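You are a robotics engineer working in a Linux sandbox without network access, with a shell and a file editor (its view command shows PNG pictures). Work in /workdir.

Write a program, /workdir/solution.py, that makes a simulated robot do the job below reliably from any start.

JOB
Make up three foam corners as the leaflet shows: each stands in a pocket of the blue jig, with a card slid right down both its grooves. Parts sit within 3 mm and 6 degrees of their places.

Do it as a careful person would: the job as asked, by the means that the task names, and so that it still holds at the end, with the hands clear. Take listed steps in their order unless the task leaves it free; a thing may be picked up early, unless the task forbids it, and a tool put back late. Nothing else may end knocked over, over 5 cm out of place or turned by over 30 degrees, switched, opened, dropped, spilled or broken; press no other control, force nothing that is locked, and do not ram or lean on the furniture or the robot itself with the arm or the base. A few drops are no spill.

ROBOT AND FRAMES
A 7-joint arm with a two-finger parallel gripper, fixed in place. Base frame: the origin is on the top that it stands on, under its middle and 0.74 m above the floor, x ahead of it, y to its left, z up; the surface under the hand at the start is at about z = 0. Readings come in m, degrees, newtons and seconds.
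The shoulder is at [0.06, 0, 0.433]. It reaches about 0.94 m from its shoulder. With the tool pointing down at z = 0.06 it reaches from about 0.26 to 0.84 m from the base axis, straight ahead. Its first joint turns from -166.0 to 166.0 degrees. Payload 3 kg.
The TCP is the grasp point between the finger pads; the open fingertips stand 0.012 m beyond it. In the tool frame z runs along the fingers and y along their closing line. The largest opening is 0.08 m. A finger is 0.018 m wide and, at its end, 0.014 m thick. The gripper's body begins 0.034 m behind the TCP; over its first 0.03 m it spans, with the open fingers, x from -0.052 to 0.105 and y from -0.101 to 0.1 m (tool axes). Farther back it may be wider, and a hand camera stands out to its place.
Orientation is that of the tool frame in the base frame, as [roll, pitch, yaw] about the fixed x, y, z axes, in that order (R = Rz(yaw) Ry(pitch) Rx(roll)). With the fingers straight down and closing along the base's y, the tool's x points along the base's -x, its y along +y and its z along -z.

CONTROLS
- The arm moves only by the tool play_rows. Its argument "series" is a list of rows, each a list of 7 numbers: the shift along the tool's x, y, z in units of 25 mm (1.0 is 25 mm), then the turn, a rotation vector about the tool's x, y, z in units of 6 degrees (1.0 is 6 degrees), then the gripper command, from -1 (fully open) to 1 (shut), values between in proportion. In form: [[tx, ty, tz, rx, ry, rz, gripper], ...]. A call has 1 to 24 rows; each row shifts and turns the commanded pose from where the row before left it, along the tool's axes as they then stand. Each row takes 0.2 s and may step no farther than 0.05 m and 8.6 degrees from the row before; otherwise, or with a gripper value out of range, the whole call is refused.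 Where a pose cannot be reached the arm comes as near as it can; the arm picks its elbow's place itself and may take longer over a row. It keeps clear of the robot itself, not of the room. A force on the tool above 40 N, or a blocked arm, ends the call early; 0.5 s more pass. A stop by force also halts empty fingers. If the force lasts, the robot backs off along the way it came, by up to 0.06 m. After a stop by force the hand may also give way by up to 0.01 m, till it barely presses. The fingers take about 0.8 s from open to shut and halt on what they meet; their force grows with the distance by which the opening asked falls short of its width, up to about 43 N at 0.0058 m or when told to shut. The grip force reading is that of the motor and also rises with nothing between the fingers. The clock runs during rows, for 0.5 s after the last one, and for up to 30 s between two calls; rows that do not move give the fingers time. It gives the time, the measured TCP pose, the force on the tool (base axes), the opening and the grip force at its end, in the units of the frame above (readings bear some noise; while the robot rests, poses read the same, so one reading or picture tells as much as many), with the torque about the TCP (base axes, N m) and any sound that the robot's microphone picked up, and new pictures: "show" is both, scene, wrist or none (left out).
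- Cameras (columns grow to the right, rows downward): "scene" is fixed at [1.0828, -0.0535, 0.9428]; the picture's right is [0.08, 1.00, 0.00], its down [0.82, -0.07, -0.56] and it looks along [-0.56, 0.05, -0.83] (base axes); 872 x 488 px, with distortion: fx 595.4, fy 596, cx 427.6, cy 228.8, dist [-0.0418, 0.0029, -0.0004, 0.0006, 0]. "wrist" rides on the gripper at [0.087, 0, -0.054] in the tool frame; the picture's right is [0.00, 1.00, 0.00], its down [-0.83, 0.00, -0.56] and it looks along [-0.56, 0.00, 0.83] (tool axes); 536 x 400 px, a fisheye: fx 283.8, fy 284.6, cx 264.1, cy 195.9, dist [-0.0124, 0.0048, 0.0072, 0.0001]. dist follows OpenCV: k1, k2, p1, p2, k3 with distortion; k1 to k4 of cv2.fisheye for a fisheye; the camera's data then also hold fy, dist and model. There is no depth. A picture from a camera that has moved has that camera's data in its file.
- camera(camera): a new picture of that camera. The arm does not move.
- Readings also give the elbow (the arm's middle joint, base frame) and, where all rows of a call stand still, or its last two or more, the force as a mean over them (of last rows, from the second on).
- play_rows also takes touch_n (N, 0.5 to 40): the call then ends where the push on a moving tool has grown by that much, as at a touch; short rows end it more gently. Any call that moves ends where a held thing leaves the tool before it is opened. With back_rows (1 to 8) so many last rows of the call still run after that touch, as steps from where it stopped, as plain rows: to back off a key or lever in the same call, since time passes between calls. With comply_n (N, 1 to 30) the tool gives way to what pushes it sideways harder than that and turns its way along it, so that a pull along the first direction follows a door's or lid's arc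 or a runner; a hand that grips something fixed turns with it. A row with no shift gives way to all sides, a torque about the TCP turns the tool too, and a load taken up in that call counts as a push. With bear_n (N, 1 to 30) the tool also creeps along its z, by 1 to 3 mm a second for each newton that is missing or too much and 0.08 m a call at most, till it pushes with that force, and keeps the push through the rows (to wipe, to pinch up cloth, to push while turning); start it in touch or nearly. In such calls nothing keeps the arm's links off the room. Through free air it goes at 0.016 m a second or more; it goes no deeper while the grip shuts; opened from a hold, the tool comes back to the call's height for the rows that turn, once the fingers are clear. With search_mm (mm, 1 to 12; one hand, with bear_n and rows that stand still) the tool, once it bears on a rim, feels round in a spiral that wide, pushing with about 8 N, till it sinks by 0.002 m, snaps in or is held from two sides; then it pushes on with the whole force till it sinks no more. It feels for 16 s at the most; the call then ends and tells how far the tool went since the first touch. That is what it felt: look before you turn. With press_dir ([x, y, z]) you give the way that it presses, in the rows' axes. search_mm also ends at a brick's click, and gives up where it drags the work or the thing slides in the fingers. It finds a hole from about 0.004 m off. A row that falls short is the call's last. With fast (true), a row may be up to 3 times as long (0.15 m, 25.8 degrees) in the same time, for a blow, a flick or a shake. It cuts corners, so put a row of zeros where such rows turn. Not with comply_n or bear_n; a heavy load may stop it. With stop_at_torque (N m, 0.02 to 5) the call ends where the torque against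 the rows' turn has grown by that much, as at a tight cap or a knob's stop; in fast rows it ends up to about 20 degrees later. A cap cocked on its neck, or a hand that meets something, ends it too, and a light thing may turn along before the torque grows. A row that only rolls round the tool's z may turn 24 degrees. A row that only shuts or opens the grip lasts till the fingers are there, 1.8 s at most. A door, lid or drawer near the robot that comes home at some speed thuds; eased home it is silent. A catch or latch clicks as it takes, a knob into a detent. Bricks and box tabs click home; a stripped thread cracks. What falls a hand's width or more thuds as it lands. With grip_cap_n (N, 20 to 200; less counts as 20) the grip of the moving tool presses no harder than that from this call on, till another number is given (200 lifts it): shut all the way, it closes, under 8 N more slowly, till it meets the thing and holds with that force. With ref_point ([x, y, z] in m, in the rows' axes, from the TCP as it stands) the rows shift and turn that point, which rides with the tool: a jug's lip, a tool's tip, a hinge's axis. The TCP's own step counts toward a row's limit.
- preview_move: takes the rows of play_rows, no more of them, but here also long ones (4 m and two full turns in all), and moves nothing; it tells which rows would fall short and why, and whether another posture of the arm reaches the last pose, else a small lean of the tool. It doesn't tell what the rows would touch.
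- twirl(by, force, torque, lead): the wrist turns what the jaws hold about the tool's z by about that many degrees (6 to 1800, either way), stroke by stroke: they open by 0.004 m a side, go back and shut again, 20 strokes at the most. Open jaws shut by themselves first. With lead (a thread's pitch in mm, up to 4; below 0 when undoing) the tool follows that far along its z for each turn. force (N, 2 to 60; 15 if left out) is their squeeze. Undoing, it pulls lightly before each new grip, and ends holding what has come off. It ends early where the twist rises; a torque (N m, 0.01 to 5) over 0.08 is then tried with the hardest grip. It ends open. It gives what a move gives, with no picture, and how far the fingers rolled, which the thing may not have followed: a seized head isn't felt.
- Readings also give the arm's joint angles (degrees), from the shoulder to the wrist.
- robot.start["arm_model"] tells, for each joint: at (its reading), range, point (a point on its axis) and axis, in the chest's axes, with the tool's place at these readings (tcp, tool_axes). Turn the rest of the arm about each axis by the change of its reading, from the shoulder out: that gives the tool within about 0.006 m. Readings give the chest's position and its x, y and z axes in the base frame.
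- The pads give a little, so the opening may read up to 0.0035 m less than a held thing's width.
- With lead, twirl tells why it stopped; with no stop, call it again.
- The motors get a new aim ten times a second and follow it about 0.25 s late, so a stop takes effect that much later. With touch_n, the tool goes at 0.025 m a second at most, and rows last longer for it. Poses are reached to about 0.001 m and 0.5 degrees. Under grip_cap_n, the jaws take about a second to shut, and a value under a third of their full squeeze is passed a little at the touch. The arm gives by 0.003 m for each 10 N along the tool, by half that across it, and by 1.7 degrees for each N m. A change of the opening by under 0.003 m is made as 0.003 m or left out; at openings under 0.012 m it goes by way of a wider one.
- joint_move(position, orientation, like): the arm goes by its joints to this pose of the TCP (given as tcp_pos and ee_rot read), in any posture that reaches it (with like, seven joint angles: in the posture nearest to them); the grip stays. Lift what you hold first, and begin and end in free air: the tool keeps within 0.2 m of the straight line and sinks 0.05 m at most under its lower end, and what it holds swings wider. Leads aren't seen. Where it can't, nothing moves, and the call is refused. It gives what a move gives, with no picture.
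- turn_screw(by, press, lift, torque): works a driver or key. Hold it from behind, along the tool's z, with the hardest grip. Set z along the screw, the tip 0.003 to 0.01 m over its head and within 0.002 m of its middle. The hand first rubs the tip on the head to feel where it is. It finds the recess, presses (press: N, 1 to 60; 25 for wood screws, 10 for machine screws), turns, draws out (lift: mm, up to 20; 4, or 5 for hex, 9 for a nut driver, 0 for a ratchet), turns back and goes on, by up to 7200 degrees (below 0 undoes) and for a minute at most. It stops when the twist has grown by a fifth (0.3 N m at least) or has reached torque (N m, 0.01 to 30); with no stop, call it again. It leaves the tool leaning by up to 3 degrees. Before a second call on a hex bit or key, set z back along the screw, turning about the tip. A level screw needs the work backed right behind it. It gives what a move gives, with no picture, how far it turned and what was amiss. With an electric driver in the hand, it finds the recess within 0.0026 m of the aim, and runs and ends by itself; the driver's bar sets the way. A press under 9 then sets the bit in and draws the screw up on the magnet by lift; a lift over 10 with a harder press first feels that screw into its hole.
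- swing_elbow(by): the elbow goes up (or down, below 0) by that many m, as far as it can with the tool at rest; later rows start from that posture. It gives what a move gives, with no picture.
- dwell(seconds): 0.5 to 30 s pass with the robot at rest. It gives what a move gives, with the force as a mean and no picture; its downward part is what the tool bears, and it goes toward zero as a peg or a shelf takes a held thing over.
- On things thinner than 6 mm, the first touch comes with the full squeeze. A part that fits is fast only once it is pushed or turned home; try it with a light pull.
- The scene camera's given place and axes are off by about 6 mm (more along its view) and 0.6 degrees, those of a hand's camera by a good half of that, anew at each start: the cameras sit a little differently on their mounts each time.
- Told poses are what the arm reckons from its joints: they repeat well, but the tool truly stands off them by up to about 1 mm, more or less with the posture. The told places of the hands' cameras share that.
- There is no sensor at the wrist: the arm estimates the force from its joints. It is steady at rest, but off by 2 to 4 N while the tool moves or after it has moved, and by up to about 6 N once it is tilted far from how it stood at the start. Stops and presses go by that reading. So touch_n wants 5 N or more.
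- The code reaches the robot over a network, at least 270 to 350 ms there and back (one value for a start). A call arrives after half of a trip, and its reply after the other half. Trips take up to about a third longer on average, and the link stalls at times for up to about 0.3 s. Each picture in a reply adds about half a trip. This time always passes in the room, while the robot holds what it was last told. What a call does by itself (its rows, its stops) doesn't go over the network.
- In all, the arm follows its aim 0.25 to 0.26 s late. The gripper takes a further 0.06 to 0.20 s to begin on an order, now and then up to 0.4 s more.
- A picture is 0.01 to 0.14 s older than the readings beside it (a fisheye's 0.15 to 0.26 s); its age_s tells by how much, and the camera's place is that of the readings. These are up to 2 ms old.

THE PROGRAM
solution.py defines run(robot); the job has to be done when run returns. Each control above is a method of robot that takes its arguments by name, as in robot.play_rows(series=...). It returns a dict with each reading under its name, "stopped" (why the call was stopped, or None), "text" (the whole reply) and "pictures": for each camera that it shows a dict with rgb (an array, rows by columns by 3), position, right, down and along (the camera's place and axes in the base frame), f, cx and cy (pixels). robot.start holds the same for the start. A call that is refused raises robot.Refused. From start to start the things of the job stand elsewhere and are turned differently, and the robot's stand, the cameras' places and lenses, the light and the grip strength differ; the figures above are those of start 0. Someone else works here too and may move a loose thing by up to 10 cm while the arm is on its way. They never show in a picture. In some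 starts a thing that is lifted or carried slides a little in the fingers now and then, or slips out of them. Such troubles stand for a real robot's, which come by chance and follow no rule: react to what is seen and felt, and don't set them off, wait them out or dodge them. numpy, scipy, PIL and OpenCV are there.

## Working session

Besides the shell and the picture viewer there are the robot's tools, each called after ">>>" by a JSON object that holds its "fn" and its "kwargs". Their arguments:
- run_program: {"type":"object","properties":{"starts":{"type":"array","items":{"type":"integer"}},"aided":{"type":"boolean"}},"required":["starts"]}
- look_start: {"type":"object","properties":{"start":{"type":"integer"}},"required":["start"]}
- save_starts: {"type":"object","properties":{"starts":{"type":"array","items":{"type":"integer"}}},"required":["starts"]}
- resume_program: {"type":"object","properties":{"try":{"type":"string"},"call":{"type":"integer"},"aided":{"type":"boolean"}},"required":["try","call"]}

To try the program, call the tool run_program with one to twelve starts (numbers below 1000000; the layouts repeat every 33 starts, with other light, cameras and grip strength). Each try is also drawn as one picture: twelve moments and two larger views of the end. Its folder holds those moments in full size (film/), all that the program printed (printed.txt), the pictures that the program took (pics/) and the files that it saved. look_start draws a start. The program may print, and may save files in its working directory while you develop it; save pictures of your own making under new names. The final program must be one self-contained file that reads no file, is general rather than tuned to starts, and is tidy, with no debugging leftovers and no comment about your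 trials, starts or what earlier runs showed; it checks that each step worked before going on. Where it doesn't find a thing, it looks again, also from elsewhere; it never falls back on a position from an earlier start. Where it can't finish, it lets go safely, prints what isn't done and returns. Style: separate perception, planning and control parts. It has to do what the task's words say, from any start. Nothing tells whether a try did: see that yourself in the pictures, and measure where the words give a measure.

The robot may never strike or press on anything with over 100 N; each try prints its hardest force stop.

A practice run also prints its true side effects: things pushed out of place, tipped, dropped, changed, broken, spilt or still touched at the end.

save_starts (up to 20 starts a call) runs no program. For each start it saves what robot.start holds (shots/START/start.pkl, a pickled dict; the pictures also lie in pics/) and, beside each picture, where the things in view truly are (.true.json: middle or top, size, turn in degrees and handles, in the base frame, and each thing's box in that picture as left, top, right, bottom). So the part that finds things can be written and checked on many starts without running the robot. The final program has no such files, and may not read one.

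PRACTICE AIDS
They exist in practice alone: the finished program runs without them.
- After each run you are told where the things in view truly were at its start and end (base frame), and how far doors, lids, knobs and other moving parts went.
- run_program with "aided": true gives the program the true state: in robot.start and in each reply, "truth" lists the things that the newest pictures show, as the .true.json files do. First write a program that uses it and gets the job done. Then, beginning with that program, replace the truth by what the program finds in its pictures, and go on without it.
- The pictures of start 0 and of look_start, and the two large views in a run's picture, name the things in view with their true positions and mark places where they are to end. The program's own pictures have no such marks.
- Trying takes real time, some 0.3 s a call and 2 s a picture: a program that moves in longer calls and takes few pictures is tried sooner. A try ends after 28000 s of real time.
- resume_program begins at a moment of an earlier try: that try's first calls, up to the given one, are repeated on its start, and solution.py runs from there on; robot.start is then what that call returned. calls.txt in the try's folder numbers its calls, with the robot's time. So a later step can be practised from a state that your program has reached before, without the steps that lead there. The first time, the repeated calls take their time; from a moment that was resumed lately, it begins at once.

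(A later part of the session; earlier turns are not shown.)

```bash
cd /workdir && cat src/d_stray.py src/e_control.py
```

```text
SCOOP_OPENING, SCOOP_ANGLES, OVERHANG = 28 * MM, (30, 35, 40, 45), 28 * MM
HALF_TURN = level_pose(0, 0, 0, 180)
FACE_UP = make_pose((0, -CARD_HEIGHT / 2, MM), turn([1, 0, 0], -90))


def stands_at(card, place):
    """Whether a card stands at a place, whichever way round or up."""
    offset = transform(inverse(place), transform(card, CARD.middle)) - CARD.middle
    return np.all(np.abs(offset) < np.array([5, 2, 4]) * MM) and min(np.abs(np.diag(card.T @ place)[1:3])) > 0.99


def hand_has_room(poses, opening, things, edge, margin=2 * MM):
    """Whether the hand keeps clear of the things and of the table, which ends at its edge, at all these poses."""
    for tool in poses:
        points = points_of(whole_hand(tool, opening))
        beyond, above = transform(inverse(edge.pose), points)[:, 1:].T
        if np.maximum(beyond, above).min() < margin or gap_from(points, things) < margin:
            return False
    return True


def scoops(reach, card, edge, things):
    """Ways to take a stray card by a free end, which one pad raises till it lies along the fingers.

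    Each is the tool's poses from the approach to the pinch, and the card in the tool's frame.
    """
    held = card_in_hand(CARD_GRIP_DEPTHS[0])
    for lying in sorted((card, card @ END_FOR_END), key=lambda pose: -pose[2, 2]):
        lying = lying if lying[2, 1] > 0 else lying @ HALF_TURN
        slope = np.degrees(np.arctan2(lying[2, 2], lying[2, 1]))
        if slope < -10 or abs(lying[2, 0]) > 0.82:
            continue
        for rise in sorted({min(90 - slope, angle) for angle in SCOOP_ANGLES}):
            raised = lying @ make_pose(axes=turn([1, 0, 0], -rise))
            contact = transform(raised, [0, -SCOOP_OPENING / 2, CARD_HEIGHT - MM])
            ends = [transform(lying, turn([1, 0, 0], -angle) @ UP * (CARD_HEIGHT + room)) for angle, room
                    in [(0, 5 * MM)] + [(angle, -1.5 * MM) for angle in np.arange(0, rise - 12, 6)]]
            for tool in sorted((raised @ flip @ inverse(held) for flip in (np.eye(4), HALF_TURN)),
                               key=lambda pose: -reach.roll_spare(pose)):
                way = [shifted(tool, end - contact) for end in ends * (len(ends) > 1)] + [tool]
                way.insert(0, backed_off(way[0], 0.03))
                if reach.allows(way, 0.01) and hand_has_room(way[:2] + way[:1:-3], SCOOP_OPENING, things, edge):
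                    yield way, held


def footing(card):
    """A level pose on the table under a card's middle, with its y along the card."""
    return level_pose(*transform(card, CARD.middle)[:2], 0, np.degrees(np.arctan2(-card[0, 2], card[1, 2])))


def card_can_slide(card, shift, things):
    count = int(np.linalg.norm(shift) / (6 * MM)) + 1
    points = transform(card, CARD.edge_points) + np.arange(1, count + 1)[:, None, None] / count * shift
    return gap_from(points.reshape(-1, 3), things) > -1.5 * MM


def plan_press(reach, card, shift, twist, edge, things):
    """Where fingertips can press on a card to drag and twist it: the tool at the start and end, and the opening."""
    place = footing(card)
    downhill = -np.sign(card[2, 2]) * (abs(card[2, 2]) > 0.1)
    grips = [(0, 0, 46 * MM)] if twist else itertools.product(
        np.array([22, 10] if downhill else [0, -20, 20]) * MM * (downhill or 1), (90, 60, 120, 30, 150, 0), [8 * MM])
    for (along, yaw, opening), flip in itertools.product(grips, (0, 180)):
        start = place @ make_pose((0, along, FINGERTIP + 3 * MM), turn(UP, yaw + flip) @ HAND_DOWN)
        goal = make_pose(start[:3, 3] + shift, turn(UP, twist) @ start[:3, :3])
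        way = [start, *reach.path(start, goal, 0.02, 15)]
        if (min(map(reach.radius, way)) > CARD_RADIUS - 0.04 and reach.allows(way)
                and edge.inside(goal) > 5 * MM and hand_has_room(way, opening, tall(things), edge)):
            height = transform(card, CARD.middle + along * UP)[2] + 0.02 * np.tan(np.arccos(abs(card[2, 1])))
            return shifted(start, height * UP), goal, opening
    return None


def plan_drag(reach, card, edge, things):
    """The next drag that brings a lying card towards a place where its end juts over the table's edge."""
    if abs(card[2, 1]) < 0.8:
        return None
    place = footing(card)
    askew = (yaw_of(place) - yaw_of(edge.pose) + 90) % 180 - 90
    wanted = askew if abs(askew) < 40 else 20 * np.sign(askew)
    inside = CARD_HEIGHT / 2 * np.cos(np.radians(wanted)) - OVERHANG
    goals = [edge.pose @ level_pose(x, -inside, 0, wanted) for x in edge.along(place) + np.arange(-0.15, 0.16, 0.03)
             if edge.span[0] + 0.04 < x < edge.span[1] - 0.04]
    goals = [goal for goal in goals if any(scoops(reach, goal @ FACE_UP, edge, things))]
    stops = [shifted(place, turn(UP, yaw_of(card) + yaw)[:, 0] * length)
             for yaw in range(0, 360, 15) for length in (0.04, 0.07, 0.1, 0.14)]
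    stops = [stop for stop in stops if edge.inside(stop) > 0.025 and gap([(CARD, stop @ FACE_UP)], things) > 4 * MM
             and card_can_slide(card, (stop - place)[:3, 3], things)]
    routes = [(goal, goal) for goal in goals] + list(itertools.product(stops, goals))
    on_table = transform(card, CARD_OUTLINE)[:, 2].max() < 5 * MM
    for stop, goal in sorted(routes, key=lambda r: apart(place, r[0])[0] + 1.2 * apart(*r)[0] + 0.03 * (r[0] is not r[1])):
        shift, direct = (stop - place)[:3, 3], stop is goal
        if card_can_slide(*((card, shift) if direct else (stop @ FACE_UP, (goal - stop)[:3, 3])), things):
            twist = np.clip(2.5 * (wanted - askew), -70, 70) * (direct and on_table)
            press = plan_press(reach, card, shift, twist, edge, things)
            if press is not None:
                return press
    return None


def plan_shove(reach, card, edge, things):
    """A push on a card's side edge that slides it off what it leans on: the tool at the start and at the end."""
    side = unit(max(card[:3, 0], card[:3, 2], key=lambda axis: -abs(axis[2])) * [1, 1, 0])
    points = transform(card, CARD.edge_points)
    for height, sign, aside, yaw in itertools.product((0.01, 0.028, 0.046, 0.06), (1, -1), (0, 5, -5, 10, -10),
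                                                      range(0, 360, 90)):
        way, level = sign * side, points[np.abs(points[:, 2] - height - 4 * MM) < 3 * MM]
        if len(level) and edge.inside(shifted(card, 0.09 * way)) > 0.04:
            touch = level[(level @ way).argmin()] + aside * MM * np.cross(UP, way)
            start = make_pose([*(touch - 0.028 * way)[:2], height + FINGERTIP], np.c_[way, np.cross(UP, way), UP]
                              @ turn(UP, yaw) @ HAND_DOWN)
            poses = [shifted(start, length * way) for length in np.linspace(0, 0.09, 7)]
            if (min(map(reach.radius, poses)) > CARD_RADIUS - 0.04 and reach.allows(poses)
                    and card_can_slide(card, 0.07 * way, things) and gap(whole_hand(start, 0), [(CARD, card)]) > 2 * MM
                    and hand_has_room(poses, 0, things, edge)):
                return start, poses[-1]
    return None


HINGE, HOOK, SADDLE_OPENING = np.array([14.75, -14.75, 0]) * MM, np.array([-9, 9, 92]) * MM, 66 * MM


def lies_like_a_roof(foam):
    return foam[2, :3] @ APEX > 0.9


def plan_tipping(reach, foam, edge, things, margin=0.0):
    """Poses of the shut fingers that slip under the ridge of a corner lying like a roof, and tip it onto its floor."""
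    def tipped(angle):
        return foam @ turn_about(HINGE, np.cross(UP, APEX), angle)

    if edge.inside(tipped(90)) < 0.03 + margin or gap([(FOAM, tipped(80))], tall(things)) <= margin:
        return None
    for lean in (45, 35):
        tool = foam @ make_pose(HOOK, turn(np.cross(APEX, UP), lean) @ np.c_[-UP, np.cross(APEX, UP), -APEX])
        tool = tool @ make_pose((-11 * MM, 0, -3 * MM))
        way = [backed_off(tool, 0.035)] + [shifted(tool, transform(tipped(angle), HOOK) - transform(foam, HOOK))
                                           for angle in range(0, 64, 9)]
        if (reach.allows(way, LEAST_SPARE + margin, 15 + 2 * margin / MM)
                and gap(whole_hand(way[0], 0), things) > margin and hand_has_room(way, 0, things, edge)):
            return way
    return None


def plan_saddle(reach, foam, edge, things):
    """How fingers astride its ridge drag a corner to where it can be tipped: as for a press on a card."""
    ridge = transform(foam, APEX_FOOT + 45 * MM * UP)
    along = unit(foam[:3, 2] * [1, 1, 0])
    starts = [make_pose(ridge - (SADDLE_OPENING / 2 - FINGERTIP) * UP, np.c_[way, np.cross(way, UP), -UP])
              for way in (along, -along)]
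    shifts = [np.zeros(3)] + [turn(UP, yaw)[:, 0] * length for length in (0.04, 0.08, 0.13) for yaw in range(0, 360, 30)]
    moves = sorted(itertools.product(shifts, range(-150, 151, 30)), key=lambda m: np.linalg.norm(m[0]) + abs(m[1]) * MM / 2)
    for shift, twist in moves[1:]:
        changes = [shifted(turn_about(ridge, UP, part * twist), part * shift) for part in np.linspace(0, 1, 7)]
        if (plan_tipping(reach, changes[-1] @ foam, edge, things, 10 * MM)
                and all(gap([(FOAM, change @ foam)], things) > -4 * MM for change in changes)):
            for start in starts:
                way = [change @ start for change in changes]
                headings = [reach.split(pose)[1] for pose in way]
                if (reach.allows(way) and np.ptp(headings) < 180
                        and hand_has_room(way, SADDLE_OPENING, tall(things), edge)):
                    return start, way[-1], SADDLE_OPENING
    return None

# ======================================================================================
# Control
# ======================================================================================

ROW_SHIFT, ROW_TURN, ROWS_A_CALL, FULL_OPENING = 25 * MM, 6.0, 24, 80 * MM
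FOAM_SQUEEZE, CARD_SQUEEZE, TOUCH = 25, 200, 8


class Arm:
    """Moves the tool through poses and keeps the newest readings."""

    def __init__(self, robot, reach, obstacles):
        self.robot, self.reach, self.obstacles = robot, reach, obstacles
        self._read(robot.start)
        self.aim, self.asked_opening = self.tool, self.opening

    def _read(self, reply):
        self.reply, self.opening = reply, reply["gripper_width"]
        self.tool = make_pose(reply["tcp_pos"], Rotation.from_euler("xyz", reply["ee_rot"], degrees=True).as_matrix())

    def _rows(self, poses):
        grip = float(np.clip(1 - 2 * self.asked_opening / FULL_OPENING, -1, 1))
        return [[*(step[:3] / ROW_SHIFT).tolist(), *(step[3:] / ROW_TURN).tolist(), grip]
                for step in map(step_between, [self.aim] + poses, poses)]

    def _play(self, poses, **options):
        """Play rows through the poses; gives why that ended early, or None."""
        for first in range(0, len(poses), ROWS_A_CALL):
            part = poses[first:first + ROWS_A_CALL]
            try:
                self._read(self.robot.play_rows(series=self._rows(part), **options))
            except self.robot.Refused as refusal:
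                raise Trouble(f"the arm refused a move ({refusal})") from None
            distance, angle = apart(part[-1], self.tool)
            if self.reply["stopped"] or distance > 12 * MM or angle > 4 or "out of reach" in self.reply["text"]:
                self.aim = self.tool
                return self.reply["stopped"] or "the arm fell short"
            self.aim = part[-1] @ step_pose(0.3 * step_between(part[-1], self.tool))
        return None

    def move(self, *goals, stride=40 * MM):
        """Go through the poses on straight lines, with a short halt at each."""
        poses = []
        for start, goal in zip((self.aim,) + goals, goals):
            distance, angle = apart(start, goal)
            if distance > 0.05 * MM or angle > 0.05:
                poses += poses[-1:] + self.reach.path(start, goal, stride)
        stop = self._play(poses)
        if stop:
            raise Trouble(stop)

    def travel(self, goal, height=TRAVEL_HEIGHT):
        """Up to a height that clears the things, across, and down to the goal."""
        above, over = plan_crossing(self.reach, self.aim, goal, height, self.obstacles)
        if self.reach.radius(self.aim) < INNER_RADIUS or self._wound():
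            self.move(above)
            self.raise_elbow()
            if self._wound():
                self.straighten()
            above = self.aim
        self.move(above, over, goal)
        self.raise_elbow()

    def feel(self, goal, stride=4 * MM, touch=TOUCH):
        """Creep to a pose; gives how far short of it something stops the tool twice over."""
        short = np.inf
        while True:
            start = self.aim
            stop = self._play(self.reach.path(start, goal, stride), touch_n=touch)
            before, short = short, apart(self.tool, goal)[0]
            if not stop or short < 1.5 * MM or before - short < 2 * MM:
                return short
            self._play([shifted(self.aim, 3 * MM * unit(start[:3, 3] - goal[:3, 3]))])

    def drag(self, goal):
        """Press down on what lies under the fingertips and take it along, following it down any step."""
        poses = [self.aim] * 2 + self.reach.path(self.aim, at_height(goal, self.aim[2, 3]), 4 * MM, 3.0)
        for first in range(0, len(poses), ROWS_A_CALL):
            self._play([at_height(pose, self.aim[2, 3]) for pose in poses[first:first + ROWS_A_CALL]], bear_n=TOUCH)
            self.aim = self.tool
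            if self.reply["stopped"]:
                break

    def reaches(self, goal):
        """Whether the arm could travel to a pose."""
        over = self.reach.kept_out(at_height(goal, TRAVEL_HEIGHT))
        rows = self._rows(self.reach.path(self.aim, over, 0.2, 30) + [goal])
        return "would fall short" not in self.robot.preview_move(series=rows)["text"]

    def _wound(self):
        """Whether the upper arm or the forearm has rolled far round, as they do near the robot's body."""
        _, _, upper_arm, _, forearm = self.reply["joint angles"][:5]
        return abs(upper_arm) > 60 or abs(forearm) > 90

    def raise_elbow(self):
        _, shoulder, upper_arm = self.reply["joint angles"][:3]
        if abs(upper_arm) > 20 and abs(shoulder) > 5:
            self._read(self.robot.swing_elbow(by=0.3))

    def straighten(self):
        """Go by the joints to the plain posture, high over the table."""
        pose = self.reach.upright_place(self.aim)
        with contextlib.suppress(Trouble):
            self.move(pose)
        self.raise_elbow()
        angles = Rotation.from_matrix(pose[:3, :3]).as_euler("xyz", degrees=True)
        with contextlib.suppress(self.robot.Refused):
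            self._read(self.robot.joint_move(position=pose[:3, 3].tolist(), orientation=angles.tolist(),
                                             like=self.reach.plain_posture(pose).tolist()))
        self.aim = self.tool

    def open(self, width):
        if width != self.asked_opening:
            self.asked_opening = width
            self._play([self.aim] * 2)

    def pinch(self, force):
        self.asked_opening = 0.0
        self._play([self.aim] * 2, grip_cap_n=force)

    def picture(self, camera):
        self._play([self.aim], show=camera)
        return self.reply["pictures"][camera]
```

```bash
cd /workdir && cat src/f_scout.py
```

```text
# ======================================================================================
# Keeping track of the things
# ======================================================================================

STRAY_VIEW_HEIGHT = {CARD: 0.21, FOAM: 0.27}
PLACE_TOLERANCE, TURN_TOLERANCE, HEIGHT_TOLERANCE = 2.0 * MM, 3.5, 2.5 * MM


def around(pose, radius):
    return pose[:2, 3] + np.array([[-radius], [radius]])


def levelled(pose):
    return level_pose(*pose[:2, 3], 0, yaw_of(pose))


class World:
    """What is known of where the things are."""

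    def __init__(self):
        self.jig = self.stand = self.stand_home = self.edge = None
        self.obstacles, self.loose, self.vacated, self.strays, self.seated, self.faced = [], [], [], [], {}, set()
        self.lost_at = {FOAM: [], CARD: []}
        self.stocked = set(range(len(SLOTS)))

    def things(self, *but):
        """The known things as (shape, pose), without those at the given poses."""
        things = [(JIG, self.jig), (STAND, self.stand)]
        things += [(FOAM, pose) for pose in [*self.loose, *self.seated.values()]]
        things += [(CARD, self.seated[pocket] @ GROOVES[groove]) for pocket, groove in self.faced]
        things += self.strays + self.obstacles
        things += [] if self.stand is None else cards_in(self.stand, self.stocked)
        return [(solid, pose) for solid, pose in things if pose is not None and all(pose is not b for b in but)]

    def apart_from_stand(self):
        return [thing for thing in self.things(self.stand) if thing[0] is not CARD]

    def jig_load(self):
        return [(FOAM, POCKETS[pocket]) for pocket in self.seated]

    def empty_slots(self):
        return set(range(len(SLOTS))) - self.stocked

    def astray(self, solid):
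        """How many cards or corners are neither in the jig nor ready to be picked up."""
        if solid is CARD:
            return len(SLOTS) - len(self.stocked) - len(self.faced)
        return len(POCKETS) - len(self.loose) - len(self.seated)

    def lying(self, solid):
        return [pose for other, pose in self.strays if other is solid]

    def missing(self, solid):
        return self.astray(solid) > len(self.lying(solid))

    def note(self, solid, pose):
        """Remember where a card or corner lies that is in neither the jig nor the stand."""
        if solid is FOAM and tilt_of(pose) < STANDING:
            self.loose.append(pose)
        else:
            self.strays.append((solid, pose))
            self.lost_at[solid].append(pose)

    def forget(self, pose):
        self.loose = [other for other in self.loose if other is not pose]
        self.strays = [stray for stray in self.strays if stray[1] is not pose]

    def lose(self, solid, pose):
        """Note that a card or corner doesn't show where it was taken to be."""
        self.forget(pose)
        self.lost_at[solid].append(pose)

    def places_to_search(self, solid):
        """Places that lie well apart: where such a thing was lost, the latest first, and then the landmarks."""
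        places = []
        for place in [*self.lost_at[solid][::-1], self.stand, *self.seated.values(), *self.landmarks()]:
            if all(np.linalg.norm((place - other)[:2, 3]) > 0.12 for other in places):
                places.append(place)
        return places

    def faced_at(self, pocket):
        return {pair for pair in self.faced if pair[0] == pocket}

    def seat(self, pocket):
        return self.jig @ POCKETS[pocket]

    def landmarks(self):
        return [pose for pose in (self.jig, self.stand, *self.loose, *self.vacated) if pose is not None]


class Scout:
    """Moves the hand's camera about to find the things, and notes them in the world."""

    def __init__(self, arm, reach, eyes, world):
        self.arm, self.reach, self.eyes, self.world = arm, reach, eyes, world

    def look_at(self, pose, swing=0, height=SEARCH_HEIGHT, slope=60):
        """A view of a place, along the line from the robot turned by the swing."""
        heading = self.reach.bearing(pose[:3, 3]) + swing
        tool = viewpoint(self.reach, self.eyes.mount, pose[:3, 3], heading, height, slope)
        if height < SEARCH_HEIGHT and gap(whole_hand(tool, self.arm.opening), self.world.obstacles) < 0:
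            return self.look_at(pose, swing, SEARCH_HEIGHT, slope)
        self.arm.travel(tool, height)
        return self.eyes.wrist()

    def overviews(self):
        """Views of the whole table from both cameras, with the arm at one place after another."""
        known = self.world.landmarks() or [self.arm.tool]
        middle = np.mean([self.reach.bearing(pose[:3, 3]) for pose in known])
        for bearing, radius in ((0, 0.6), (35, 0.45), (-35, 0.65), (0, 0.8)):
            place = make_pose(self.reach.shoulder * [1, 1, 0] + turn(UP, middle + bearing)[:, 0] * radius)
            yield self.look_at(place, height=0.42)
            yield self.eyes.scene()

    def seek(self, find, hints, name):
        """Look at each hint, then at whatever the views from elsewhere suggest, till the thing shows clearly."""
        suggested = (pose for view in self.overviews() for pose, merit in find(view, WORKSPACE)[:2] if merit > POSSIBLE)
        tried = []
        for hint in itertools.chain(hints, suggested):
            looks = sum(apart(hint, other)[0] < 0.05 for other in tried)
            if looks < 3 and self.reach.radius(hint) < 1.0:
                tried.append(hint)
                view = self.look_at(hint, (0, 70, -70)[looks])
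                clear = [pose for pose, merit in find(view, around(hint, 0.25))
                         if merit > (LIKELY if looks == 2 else SURE)]
                if clear:
                    return clear, view
        raise Trouble(f"{name} is nowhere to be seen")

    def survey(self):
        """Find the jig, learn from it how the hand's camera sits, and find the stand and the corners."""
        first = self.eyes.scene()
        self.arm.move(at_height(self.arm.aim, max(self.arm.aim[2, 3], SEARCH_HEIGHT)))
        (rough, *_), view = self.seek(self.jigs, [pose for pose, _ in self.jigs(first, WORKSPACE)[:1]], "the jig")
        self.mark_leaflet(itertools.chain([first, view], self.overviews()), rough)
        views, sightings = [], []
        for swing, height in ((-60, 0.26), (20, 0.19), (100, 0.26), (170, 0.19), (-20, 0.26), (60, 0.19)):
            if len(views) < 4:
                axes = turn(UP, self.reach.bearing(rough[:3, 3]) + swing) @ HAND_DOWN
                self.arm.travel(self.reach.kept_out(make_pose([*rough[:2, 3], height], axes)))
                view = self.eyes.wrist()
                for jig, merit in self.jigs(view, around(rough, 0.25))[:1]:
                    if merit > SURE and all(apart(jig, other)[0] < 0.025 for other in sightings[-1:]):
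                        views, sightings = views + [view], sightings + [jig]
                    elif merit > SURE:
                        views, sightings, rough = [view], [jig], jig
        if len(views) < 3:
            raise Trouble("the jig doesn't show from enough sides")
        self.world.jig = self.eyes.calibrate(views, sightings)
        self.world.loose = [pose for pose, merit in self.corners(first, WORKSPACE) if merit > SURE][:len(POCKETS)]
        view = self.find_stand([pose for pose, merit in self.stands(first, WORKSPACE)[:1] if merit > POSSIBLE])
        self.world.stand_home = self.world.stand
        away = away_from_robot(self.reach, self.world.stand)
        self.find_edge(view, make_pose(self.world.stand[:3, 3], np.c_[np.cross(away, UP), away, UP]))

    def mark_leaflet(self, views, jig):
        """Note the leaflet as an obstacle, from the first view that shows it."""
        for view in views:
            leaflet, merit = find_leaflet(view, jig)
            if merit > SURE:
                self.world.obstacles[:] = [(LEAFLET_BERTH, leaflet)]
                return

    def find_edge(self, view, start):
        """Find the table's edge along the y of a pose on the table."""
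        for swing in (0, 60, -60, None):
            edge = table_edge(view, start, self.world.things())
            if edge is not None:
                self.world.edge = edge
                return
            if swing is not None:
                view = self.look_at(start @ make_pose((0, 0.15, 0)), swing)
        raise Trouble("the table's edge doesn't show")

    def jigs(self, view, area):
        return find_things(view, JIGS, area, tries=6 if area is WORKSPACE else 2, load=self.world.jig_load())

    def stands(self, view, area):
        return find_things(view, STANDS, area, self.world.apart_from_stand(), load=cards_in(np.eye(4), self.world.stocked))

    def corners(self, view, area):
        return find_things(view, FOAMS, area, self.world.things(*self.world.loose), 16 if area is WORKSPACE else 10)

    def find_stand(self, hints):
        """Find the stand, turned so that its slots keep their numbers; gives the view that shows it."""
        found, view = self.seek(self.stands, hints, "the card stand")
        before, stand = self.world.stand, levelled(found[0])
        if before is not None and apart(before, stand)[1] > 90:
            stand = stand @ level_pose(0, 0, 0, 180)
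        self.world.stand = stand
        return view

    def find_jig(self):
        """Find the jig anew, and let the corners in it follow."""
        world = self.world
        jig = levelled(self.seek(self.jigs, [world.jig], "the jig")[0][0])
        world.seated = {pocket: jig @ inverse(world.jig) @ foam for pocket, foam in world.seated.items()}
        world.jig = jig

    def standing_corners(self):
        """Find loose corners that stand upright; gives those just seen, the nearest first."""
        world = self.world
        try:
            found, _ = self.seek(self.corners, sorted(world.loose, key=self.reach.radius), "a loose corner")
        except Trouble:
            for foam in world.loose:
                world.lose(FOAM, foam)
            return []
        unseen = [pose for pose in world.loose if all(apart(pose, other)[0] > 0.12 for other in found)]
        world.loose = (found + unseen)[:len(POCKETS) - len(world.seated)]
        return sorted(found[:len(world.loose)], key=self.reach.radius)

    def find_corners(self):
        """Find loose corners one after another: one that was lost, those that stand, then any that lie elsewhere."""
        world = self.world
        for place in world.lost_at[FOAM][-1:]:
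            if world.astray(FOAM) and (foam := self.find_astray(FOAM, place)) is not None:
                yield foam
        if world.loose or world.missing(FOAM):
            yield from self.standing_corners()
        for place in world.places_to_search(FOAM):
            likely = world.missing(FOAM) or any(apart(place, foam)[0] < 0.12 for foam in world.lying(FOAM))
            if likely and (foam := self.find_astray(FOAM, place)) is not None:
                yield foam

    def review(self, views, place):
        """Check the stand and the loose corners near a place where something fell; forget corners that aren't there."""
        world = self.world
        if apart(place, world.stand)[0] < 0.2:
            stand = self.confirm(views[0], STAND, world.stand, doubts(4, 0.5, 0.1, 3))
            world.stand = world.stand if stand is None else stand
        for foam in [foam for foam in world.loose if apart(place, foam)[0] < 0.2]:
            world.forget(foam)
            seen, merit, _ = fit_stray(views, FOAM, foam, world.things())
            if merit > LIKELY:
                world.note(FOAM, seen)

    def find_astray(self, solid, place):
        """Look round a place, from more and more sides, for a card or corner that has gone astray; None if none shows."""
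        world, views = self.world, []
        place = level_pose(*transform(place, solid.middle)[:2], 0.02)
        world.strays = [stray for stray in world.strays if stray[0] is not solid or apart(stray[1], place)[0] > 0.25]
        for swing in (0, 80, -80, 160, -130, 40):
            views.append(self.look_at(place, swing, STRAY_VIEW_HEIGHT[solid]))
            if len(views) == 3:
                self.review(views, place)
            if len(views) >= 3:
                pose, merit = find_stray(views, solid, around(place, 0.2), world.things())
                if merit > (CERTAIN if solid is FOAM else SURE):
                    break
                if merit > POSSIBLE:
                    place = level_pose(*transform(pose, solid.middle)[:2], 0.02)
        if merit < LIKELY:
            return None
        world.note(solid, pose)
        world.edge = world.edge.extended(views, pose, world.things())
        return pose

    def confirm(self, view, solid, pose, doubt, held=(), least=LIKELY):
        """The pose of a known thing as a view shows it; None if it isn't there."""
        others, guess = [*self.world.things(pose), *held], pose if solid is FOAM else levelled(pose)
        stages = [(doubt, slide_ranges(2 * doubt[0] / MM, 4)), (doubt * [3, 3, 1, 1, 1, 3], slide_ranges(24, 11, 2.2))]
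        pose, merit = locate_by_stages(view, solid, guess, stages, CLEAR, others)
        return pose if merit > least else None

    def inspect(self, pocket):
        """Look into a seated corner; gives its offset from its place and how far each card in it stands proud."""
        world = self.world
        foam = world.seated[pocket]
        facing = yaw_of(foam) + 135 - self.reach.bearing(foam[:3, 3])
        for aside in (0, 25, -25):
            view = self.look_at(shifted(foam, 0.05 * UP), facing + aside, TRAVEL_HEIGHT, 50)
            jig = self.confirm(view, JIG, world.jig, doubts(3, 1, 0.2, 1), least=POSSIBLE)
            if jig is None:
                self.find_jig()
                raise Trouble("the jig wasn't where it had been")
            world.jig, seat = jig, jig @ POCKETS[pocket]
            foam = world.seated[pocket] = seat @ levelled(inverse(seat) @ foam)
            seen = self.confirm(view, FOAM, foam, doubts(3, 0.2, 0.1, 3))
            if seen is None:
                continue
            offset = step_between(seat, seen)
            prouds = {groove: card_stands_proud(view, seen, groove) if groove_shows(view, seen, groove)
                      else 0.0 if (pocket, groove) in world.faced else None for groove in range(len(GROOVES))}
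            faced = {(pocket, groove) for groove, proud in prouds.items()
                     if proud is not None and (abs(proud) < HEIGHT_TOLERANCE or (pocket, groove) in world.faced)}
            if np.abs(offset[:2]).max() < 7 * MM and (faced == world.faced_at(pocket) or aside < 0):
                world.seated[pocket], world.faced = seen, world.faced - world.faced_at(pocket) | faced
                return offset, {groove: prouds[groove] for _, groove in faced}
        world.faced -= world.faced_at(pocket)
        world.lose(FOAM, world.seated.pop(pocket))
        raise Trouble("the corner doesn't stand in its pocket")
```

```bash
cd /workdir && sed -n 1,290p src/g_job.py
```

```text
# ======================================================================================
# The job
# ======================================================================================

SETBACKS, STEPS, STRAY_MOVES = 6, 30, 8
OVER_NEIGHBOURS, OVER_FENCES, LOW_CARRY = 112 * MM, 24 * MM, 58 * MM
CARD_HOVER, CARD_LIFT, CARD_RELEASE = 0.115, 0.178, 0.129
FIRM_CARD, ONE_CARD = 1.05 * MM, 2.5 * MM
LEAST_OPENING = {FOAM: 10 * MM, CARD: 0.05 * MM, STAND: 6 * MM}


class Job:
    """The steps of the job. Each checks its outcome and raises Trouble where that isn't right."""

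    def __init__(self, robot):
        self.reach, self.world = Reach(robot.start), World()
        self.arm = Arm(robot, self.reach, self.world.obstacles)
        self.eyes = Eyes(self.arm, robot.start)
        self.scout = Scout(self.arm, self.reach, self.eyes, self.world)
        self.held = self.in_hand = self.as_pinched = None

    def insist(self, step, *arguments):
        """Repeat a step till it has nothing left to do, from a safe height after a setback; gives whether it got so far."""
        setbacks = 0
        for _ in range(STEPS):
            try:
                if not step(*arguments):
                    return True
            except Trouble as trouble:
                print(f"Setback: {trouble}.")
                self.withdraw()
                setbacks += 1
                if setbacks == SETBACKS or isinstance(trouble, DeadEnd):
                    break
        return False

    def withdraw(self):
        if not self.holds():
            if self.held in (FOAM, CARD):
                self.world.lose(self.held, self.arm.tool @ self.in_hand)
            self.held = None
        try:
            if self.arm.aim[2, 3] < TRAVEL_HEIGHT:
                self.arm.move(shifted(self.arm.aim, 0.04 * UP), stride=10 * MM)
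            self.arm.travel(self.reach.kept_out(at_height(self.arm.aim, max(self.arm.aim[2, 3], CARRY_HEIGHT))))
        except Trouble:
            self.arm.straighten()

    # ---- Holding

    def holds(self):
        return self.held is not None and self.arm.opening > LEAST_OPENING[self.held]

    def take(self, solid, in_hand):
        self.arm.pinch(CARD_SQUEEZE if solid is CARD else FOAM_SQUEEZE)
        self.held, self.in_hand, self.as_pinched = solid, in_hand, in_hand

    def look_with_load(self):
        """A view from the hand, and the held thing as it shows there."""
        view = self.eyes.wrist()
        if not self.holds():
            raise Trouble("the fingers hold nothing")
        if self.held is FOAM:
            pose = fit_held_corner(view, view.tool @ self.in_hand)
        else:
            pose = fit_held_card(view, view.tool @ self.as_pinched)
        if pose is not None:
            self.in_hand = inverse(view.tool) @ pose
        return view, [(self.held, view.tool @ self.in_hand)]

    def tool_for(self, pose, height=0.0):
        """The pose of the tool that puts the held thing at a height above a pose."""
        return shifted(pose, height * UP) @ inverse(self.in_hand)

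    def either_way_round(self, place):
        """A place for the held card, turned the way round that suits the wrist."""
        return max((place @ level_pose(0, 0, 0, flip) for flip in (0, 180)),
                   key=lambda pose: self.reach.roll_spare(self.tool_for(pose)))

    def release(self):
        self.arm.open({FOAM: FOAM_OPENING, CARD: 10 * MM, STAND: RAIL_OPENING}[self.held])
        self.held = None
        self.arm.move(backed_off(self.arm.aim, 0.045), stride=20 * MM)

    def empty_hand(self):
        if self.held is FOAM:
            self.rest_corner()
        elif self.held is CARD:
            self.return_card()

    # ---- Pushing

    def back_up(self, start):
        """Lift the fingers off what they have pushed; gives how far they have come over the table."""
        self.arm.move(self.reach.within(shifted(self.arm.aim, 0.02 * UP)), stride=10 * MM)
        return (self.arm.aim - start)[:3, 3] * [1, 1, 0]

    def press_and_drag(self, start, goal, opening):
        self.arm.open(opening)
        self.arm.travel(shifted(start, 8 * MM * UP))
        self.arm.feel(shifted(start, -0.025 * UP), 3 * MM)
        self.arm.drag(goal)
        self.arm.open(opening + 10 * MM * (opening == SADDLE_OPENING))
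        return self.back_up(start)

    def shove(self, start, goal):
        self.arm.open(0.0)
        self.arm.travel(at_height(start, CARD_HOVER))
        if self.arm.feel(start, 5 * MM) < 3 * MM:
            self.arm.feel(goal, 5 * MM)
        return self.back_up(start)

    # ---- Corners

    def grip_corner(self, foam, grasp):
        """Pinch a corner's wall; gives where the corner stood."""
        self.arm.open(FOAM_OPENING)
        self.arm.travel(backed_off(foam @ grasp.tool, 0.05))
        seen = self.scout.confirm(self.eyes.wrist(), FOAM, foam, doubts(4, 2, 2, 3))
        if seen is None:
            self.world.lose(FOAM, foam)
            raise Trouble("the corner isn't where it was")
        self.arm.move(backed_off(seen @ grasp.tool, 0.035))
        if self.arm.feel(seen @ grasp.tool) > 3 * MM:
            raise Trouble("the fingers didn't get down to the corner")
        self.take(FOAM, grasp.held)
        return seen

    def choose_grasp(self, foam, seat):
        if tilt_of(foam) < TUMBLED and (grasp := plan_grasp(self.reach, foam, seat, self.world.things(foam))):
            return grasp
        return self.first_fitting(END_GRASPS, foam) if tilt_of(foam) > LEVEL else None

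    def first_fitting(self, grasps, foam):
        return next((grasp for grasp in grasps if grasp_fits(self.reach, grasp, foam, self.world.things(foam))
                     and self.arm.reaches(foam @ grasp.tool)), None)

    def lift_corner(self, foam, grasp):
        """Grip a corner and lift it to the height for carrying; further where it has slid in the fingers."""
        self.world.vacated.append(self.grip_corner(foam, grasp))
        self.world.forget(foam)
        rise = max(LOW_CARRY - lowest(FOAM, self.arm.aim @ self.in_hand), 0.02)
        while rise > 4 * MM:
            self.arm.move(self.reach.within(shifted(self.arm.aim, rise * UP)), stride=10 * MM)
            self.look_with_load()
            rise = LOW_CARRY - lowest(FOAM, self.arm.aim @ self.in_hand)

    def tug_corner(self, foam, nip):
        """Draw a corner that stands too far off nearer, by the tip of a wall."""
        self.grip_corner(foam, nip)
        start, nearer = self.arm.aim, plan_tug(self.reach, foam, nip, self.world.things(foam))
        self.world.lose(FOAM, foam)
        self.arm.move(shifted(start, 0.012 * UP), shifted(start, nearer + 0.012 * UP), stride=6 * MM)
        self.arm.feel(shifted(start, nearer + 4 * MM * UP), 2 * MM)
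        self.release()

    def tip_corner(self, way):
        self.arm.open(0.0)
        self.arm.travel(way[0])
        if self.arm.feel(way[1]) > 3 * MM:
            raise Trouble("the fingers met something on the way under the corner")
        self.arm.move(*way[2:], stride=6 * MM)
        self.arm.move(backed_off(self.arm.aim, 0.05), stride=20 * MM)

    def pick_corner(self, seat):
        """Lift the first loose corner that can be gripped, or bring one to where or how it can be."""
        world = self.world
        for foam in self.scout.find_corners():
            if grasp := self.choose_grasp(foam, seat):
                return self.lift_corner(foam, grasp)
            if tilt_of(foam) < TUMBLED and (nip := self.first_fitting(NIPS, foam)):
                return self.tug_corner(foam, nip)
            if lies_like_a_roof(foam):
                if (way := plan_tipping(self.reach, foam, world.edge, world.things(foam))) and self.arm.reaches(way[1]):
                    return self.tip_corner(way)
                if saddle := plan_saddle(self.reach, foam, world.edge, world.things(foam)):
                    return world.lose(FOAM, shifted(foam, self.press_and_drag(*saddle)))
        raise DeadEnd("no loose corner can be gripped")

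    def carry_corner(self, place):
        """Take the held corner to above a place, low over the table as far as there is a way; gives how high above."""
        world, arm = self.world, self.arm
        height = LOW_CARRY - lowest(FOAM, place)
        goal, tumbled = self.tool_for(place, height), max(tilt_of(arm.aim @ self.in_hand), tilt_of(place)) > TUMBLED
        if world.astray(FOAM) == 1 + len(world.lying(FOAM)) and arm.aim[2, 3] < TRAVEL_HEIGHT and not tumbled:
            route = plan_low_route(self.reach, arm.aim, goal, self.in_hand, world.things())
            arm.move(*route, stride=25 * MM)
            if route[-1] is goal:
                arm.raise_elbow()
                return height
        arm.travel(self.tool_for(place, OVER_NEIGHBOURS), SWING_HEIGHT if tumbled else CARRY_HEIGHT)
        return OVER_NEIGHBOURS

    def rest_corner(self):
        """Put the held corner down on a free place."""
        world = self.world
        places = resting_places(self.reach, self.arm.aim @ self.in_hand, self.in_hand,
                                [world.jig, *world.vacated], world.edge, world.things())
        place = next((place for place in itertools.islice(places, 40) if self.arm.reaches(self.tool_for(place))), None)
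        if place is None:
            raise Trouble("there is no free place to put the corner on")
        for height in (self.carry_corner(place), 0.02):
            self.arm.move(self.tool_for(place, height))
            self.look_with_load()
        self.arm.feel(self.tool_for(place, -7 * MM), 2 * MM)
        world.note(FOAM, self.arm.tool @ self.in_hand)
        self.release()

    def seat_corner(self, pocket):
        """Bring the held corner down into a pocket, looking at both on the way, and let it go there."""
        world = self.world

        def line_up(height, doubt):
            self.arm.move(self.tool_for(world.seat(pocket), height))
            view, load = self.look_with_load()
            if not can_seat(self.reach, self.tool_for(world.seat(pocket)), world.things()):
                raise Trouble("the corner has swung in the fingers")
            jig = self.scout.confirm(view, JIG, world.jig, doubts(doubt, 1, 0.2, 1), load, POSSIBLE)
            world.jig = world.jig if jig is None else jig
            return jig is not None

        if not any(line_up(height, 3) for height in (self.carry_corner(world.seat(pocket)), OVER_NEIGHBOURS)):
            self.rest_corner()
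            self.scout.find_jig()
            raise Trouble("the jig wasn't where it had been")
        line_up(OVER_FENCES, 1)
        self.arm.move(self.tool_for(world.seat(pocket), OVER_FENCES - 2 * MM))
        self.arm.feel(self.tool_for(world.seat(pocket), -0.5 * MM))
        foam = self.look_with_load()[1][0][1]
        if (foam - world.seat(pocket))[2, 3] > 4 * MM:
            raise Trouble("the corner doesn't go down into its pocket")
        world.seated[pocket] = foam
        self.release()

    def fetch_corner(self, pocket):
        """Do the next thing that brings a corner to an empty pocket."""
        seat = self.world.seat(pocket)
        if self.held is not FOAM:
            self.empty_hand()
            self.pick_corner(seat)
        elif can_seat(self.reach, self.tool_for(seat), self.world.things()):
            self.seat_corner(pocket)
        else:
            self.rest_corner()

    def centre_corner(self, pocket):
        """Slide a corner to the middle of its pocket by one of its walls, whose card the pinch takes along."""
        world = self.world
        foam, seat = world.seated[pocket], world.seat(pocket)
        grasp = plan_grasp(self.reach, foam, seat, [thing for thing in world.things(foam) if thing[0] is not CARD])
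        if grasp is None or grasp.skew:
            raise Trouble("the corner can't be gripped in its pocket")
        self.grip_corner(foam, grasp)
        inward = -GROOVES[grasp.wall][:3, 1] * MM * ((pocket, grasp.wall) in world.faced)
        self.arm.feel(self.tool_for(seat @ make_pose(inward)))
        world.seated[pocket] = seat
        self.release()

    # ---- The stand

    def confirm_stand(self, view, load=()):
        stand = self.scout.confirm(view, STAND, self.world.stand, doubts(3, 0.5, 0.1, 2), load, 0.63)
        if stand is None:
            self.scout.find_stand([self.world.stand])
            raise Trouble("the card stand wasn't where it had been")
        self.world.stand = stand

    def slide_stand(self, offset):
        """Move the stand by what the fingers hold of it."""
        start = self.arm.tool
        try:
            self.arm.move(shifted(self.arm.aim, offset), stride=8 * MM)
        finally:
            self.world.stand = shifted(self.world.stand, (self.arm.tool - start)[:3, 3] * [1, 1, 0])

    def put_stand_back(self):
        """Slide the empty stand back to its place by a slot's rails; gives whether it was out of place."""
        world = self.world
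        if world.stocked:
            return False
        self.confirm_stand(self.scout.look_at(world.stand, height=TRAVEL_HEIGHT))
        way_back = (world.stand_home - world.stand)[:3, 3] * [1, 1, 0]
        if np.linalg.norm(way_back) < 0.012:
            return False
        for part in (1, 0.75, 0.5):
            tool = plan_rail_grasp(self.reach, world.stand, part * way_back, world.apart_from_stand())
            if tool is not None:
                break
```

```bash
cd /workdir && sed -n 291,530p src/g_job.py
```

```text
        else:
            raise Trouble("the hand has no room to slide the card stand back")
        self.arm.open(RAIL_OPENING)
        self.arm.travel(backed_off(tool, 0.03))
        if self.arm.feel(tool) > 3 * MM:
            raise Trouble("the fingers met something on the way to the card stand")
        self.take(STAND, np.eye(4))
        try:
            if not self.holds():
                raise Trouble("the fingers missed the card stand's rails")
            self.slide_stand(part * way_back)
        finally:
            self.release()
        return True

    # ---- Cards

    def pinch_card(self, in_hand):
        self.take(CARD, in_hand)
        if self.arm.opening > ONE_CARD:
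            self.release()
            raise Trouble("the fingers closed on more than one card")

    def pick_card(self):
        """Take the next card from the stand, first drawing the stand out by it if the one after needs room."""
        world = self.world
        if not world.stocked:
            raise DeadEnd("no card is left in the stand")
        slots = plan_card_order(self.reach, world.stand, world.stocked, world.jig, world.strays)
        corners = [thing for thing in world.things() if thing[0] is FOAM]
        self.arm.open(CARD_OPENING)
        tool = plan_card_grasp(self.reach, world.stand @ SLOTS[slots[0]], corners)[0]
        self.arm.travel(self.reach.kept_out(at_height(tool, TRAVEL_HEIGHT)))
        self.confirm_stand(self.eyes.wrist())
        tool, in_hand = plan_card_grasp(self.reach, world.stand @ SLOTS[slots[0]], corners)
        self.arm.move(backed_off(tool, 0.035))
        if self.arm.feel(tool) > 3 * MM:
            raise Trouble("the fingers met something on the way to the card")
        self.pinch_card(in_hand)
        if not self.holds():
            world.stocked.remove(slots[0])
            raise Trouble("the fingers found no card in the slot")
        self.slide_stand(plan_stand_shift(self.reach, world.stand, slots[:2], world.edge, world.apart_from_stand()))
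        self.draw_card(slots[0])

    def check_card(self):
        """The pads close further on a card that has slid towards their tips."""
        if self.arm.opening < FIRM_CARD:
            raise Trouble("the card has slid in the fingers")

    def draw_card(self, slot):
        """Lift the pinched card out of its slot; one that slides in the fingers at once is set back into it."""
        world, pinched_at = self.world, self.arm.aim
        world.stocked.remove(slot)
        self.arm.move(shifted(pinched_at, 0.025 * UP), stride=10 * MM)
        if self.holds() and self.arm.opening < FIRM_CARD and self.arm.feel(pinched_at) < RAIL_HEIGHT + 2 * MM:
            world.stocked.add(slot)
            self.release()
            raise Trouble("the card has slid in the fingers")
        self.check_card()
        room = np.clip(world.edge.inside(self.arm.aim) - 0.1, 0, 0.025)
        clear = shifted(self.arm.aim, room * away_from_robot(self.reach, world.stand))
        self.arm.move(clear, at_height(clear, CARD_LIFT if world.stocked else CARD_HOVER), stride=25 * MM)
        self.check_card()

    def scoop_card(self, card, way, in_hand):
        """Raise a stray card's free end with one pad, pinch it by its faces and lift it."""
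        self.arm.open(SCOOP_OPENING)
        self.arm.travel(way[0])
        if self.arm.feel(way[1]) > 3 * MM:
            raise Trouble("the fingers met something on the way to the stray card")
        self.arm.move(*way[2:], stride=6 * MM)
        self.pinch_card(in_hand)
        if not self.holds():
            self.release()
            raise Trouble("the fingers missed the stray card")
        self.world.forget(card)
        self.arm.move(backed_off(self.arm.aim, 0.025), stride=10 * MM)
        self.arm.move(self.reach.within(self.reach.kept_out(at_height(self.arm.aim, CARD_LIFT))), stride=25 * MM)

    def nudge_card(self, card):
        """Drag or shove a stray card towards where it can be taken; gives where it should lie then, or None."""
        edge, things = self.world.edge, self.world.things(card)
        if drag := plan_drag(self.reach, card, edge, things):
            return shifted(card, self.press_and_drag(*drag))
        if shove := plan_shove(self.reach, card, edge, things):
            return shifted(card, self.shove(*shove))
        return None

    def retrieve_card(self, place):
        """Bring a card that has gone astray near a place back to the stand; gives whether that worked."""
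        world = self.world
        for _ in range(STRAY_MOVES):
            card = self.scout.find_astray(CARD, place)
            if card is None:
                return False
            if slots := [slot for slot in world.empty_slots() if stands_at(card, world.stand @ SLOTS[slot])]:
                world.stocked.add(slots[0])
                world.forget(card)
                return True
            for way, in_hand in scoops(self.reach, card, world.edge, world.things(card)):
                if self.arm.reaches(way[1]):
                    self.scoop_card(card, way, in_hand)
                    self.return_card()
                    return True
            place = self.nudge_card(card)
            if place is None:
                return False
            world.lose(CARD, place)
        return False

    def restock(self):
        """Retrieve a card from where one was lost; once the stand is empty, look for it everywhere else too."""
        world = self.world
        for place in world.places_to_search(CARD)[:1 if world.stocked else None]:
            if self.retrieve_card(place):
                return

    def return_card(self):
        """Stand the held card in an empty slot. A touch on the slot's rail first tells how far the card juts out."""
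        world = self.world
        slot = plan_card_order(self.reach, world.stand, world.empty_slots(), world.jig, world.strays)[0]

        def tool_for(height, aside=0.0):
            return self.tool_for(self.either_way_round(world.stand @ SLOTS[slot] @ make_pose((0, aside, 0))), height)

        self.in_hand = self.as_pinched
        self.arm.travel(tool_for(0.11), CARRY_HEIGHT)
        self.confirm_stand(self.eyes.wrist(), [(CARD, self.arm.tool @ self.in_hand)])
        self.arm.move(tool_for(RAIL_HEIGHT + 0.022, 5 * MM))
        self.arm.feel(tool_for(RAIL_HEIGHT - 0.015, 5 * MM), 2 * MM)
        jut = (self.arm.tool - tool_for(RAIL_HEIGHT, 5 * MM))[2, 3]
        self.in_hand = self.as_pinched = self.as_pinched @ make_pose(-jut * UP)
        self.arm.move(tool_for(RAIL_HEIGHT + 5 * MM, 5 * MM))
        self.look_with_load()
        for aside in (0, 0.7, -0.7, 1.4, -1.4, 2.1, -2.1):
            self.arm.move(tool_for(RAIL_HEIGHT + 5 * MM, aside * MM))
            if self.arm.feel(tool_for(2 * MM, aside * MM), 2 * MM) < 8 * MM:
                world.stocked.add(slot)
                return self.release()
        raise Trouble("the card doesn't go into its slot")

    def face_wall(self, pocket, groove):
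        """Fetch a card and slide it down a groove, lined up by eye; where it catches, try a little to either side."""
        world = self.world
        if world.astray(CARD):
            self.restock()
        self.pick_card()
        way = inverse(world.seated[pocket]) @ self.either_way_round(world.seated[pocket] @ GROOVES[groove])

        def tool_for(height, off_wall=0.0, along=0.0):
            offset = make_pose(GROOVES[groove][:3, :3] @ [along, -off_wall, 0])
            return self.tool_for(world.seated[pocket] @ offset @ way, height)

        def line_up(height):
            self.arm.move(tool_for(height, 2 * MM))
            view, load = self.look_with_load()
            self.check_card()
            foam = self.scout.confirm(view, FOAM, world.seated[pocket], doubts(3, 1, 0.4, 2), load)
            if foam is None:
                raise Trouble("the corner wasn't where it had been")
            world.seated[pocket] = foam

        self.arm.travel(tool_for(0.108, 2 * MM), CARRY_HEIGHT)
        line_up(0.108)
        for along in (0, 2 * MM, -2 * MM):
            line_up(0.089)
            self.arm.move(tool_for(0.086, 2 * MM, along))
            if self.arm.feel(tool_for(0.077, 2 * MM, along), 2 * MM) < 3 * MM:
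                self.arm.move(tool_for(0.077, 0, along))
                if (self.arm.feel(tool_for(0.065, 0, along), 1.5 * MM) < 3 * MM
                        and self.arm.feel(at_height(tool_for(0.0, 0, along), CARD_RELEASE), 5 * MM) < 3 * MM):
                    world.faced.add((pocket, groove))
                    return self.release()
            self.arm.move(tool_for(0.086, 0, along), stride=10 * MM)
        raise Trouble("the card doesn't go into its groove")

    def press_card(self, pocket, groove, proud):
        """Push a card that stands proud right down with the shut fingertips."""
        card = self.world.seated[pocket] @ GROOVES[groove]
        tool = plan_card_grasp(self.reach, card, [])[0]
        top = card[2, 3] + CARD_HEIGHT + FINGERTIP
        self.arm.open(0.0)
        self.arm.travel(at_height(tool, top + proud + 0.01))
        if self.arm.feel(at_height(tool, top), 2 * MM, 15) > 2 * HEIGHT_TOLERANCE:
            self.world.faced.remove((pocket, groove))
            self.world.lose(CARD, card)
            raise Trouble("the card is stuck in its groove")
        self.arm.move(backed_off(self.arm.aim, 0.03))

    # ---- The whole

    def advance(self, pocket):
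        """Do the next thing that a pocket needs; gives whether it needed anything."""
        world = self.world
        if pocket not in world.seated:
            self.fetch_corner(pocket)
            return True
        self.empty_hand()
        offset, prouds = self.scout.inspect(pocket)
        highest = max(prouds, key=prouds.get, default=None)
        empty = [groove for groove in range(len(GROOVES)) if groove not in prouds]
        if np.linalg.norm(offset[:2]) > PLACE_TOLERANCE or abs(offset[5]) > TURN_TOLERANCE:
            self.centre_corner(pocket)
        elif prouds and prouds[highest] > HEIGHT_TOLERANCE:
            self.press_card(pocket, highest, prouds[highest])
        elif empty:
            self.face_wall(pocket, empty[0])
        else:
            return False
        return True

    def work(self):
        """Make up the corners one after another and tidy up, then go over it all again; gives what isn't done."""
        if not self.insist(self.scout.survey):
            return ["the jig and the card stand weren't both found, so no corner is made up"]
        for _ in range(2):
            undone = [f"the corner in pocket {pocket + 1} isn't made up"
                      for pocket in range(len(POCKETS)) if not self.insist(self.advance, pocket)]
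            if not self.insist(self.empty_hand):
                undone.append("the hand still holds a part")
            elif not self.insist(self.put_stand_back):
                undone.append("the card stand isn't back in its place")
        return undone


def run(robot):
    job = Job(robot)
    undone = job.work()
    job.withdraw()
    print("Not done: " + "; ".join(undone) + "." if undone else "Done: three corners are made up.")
```

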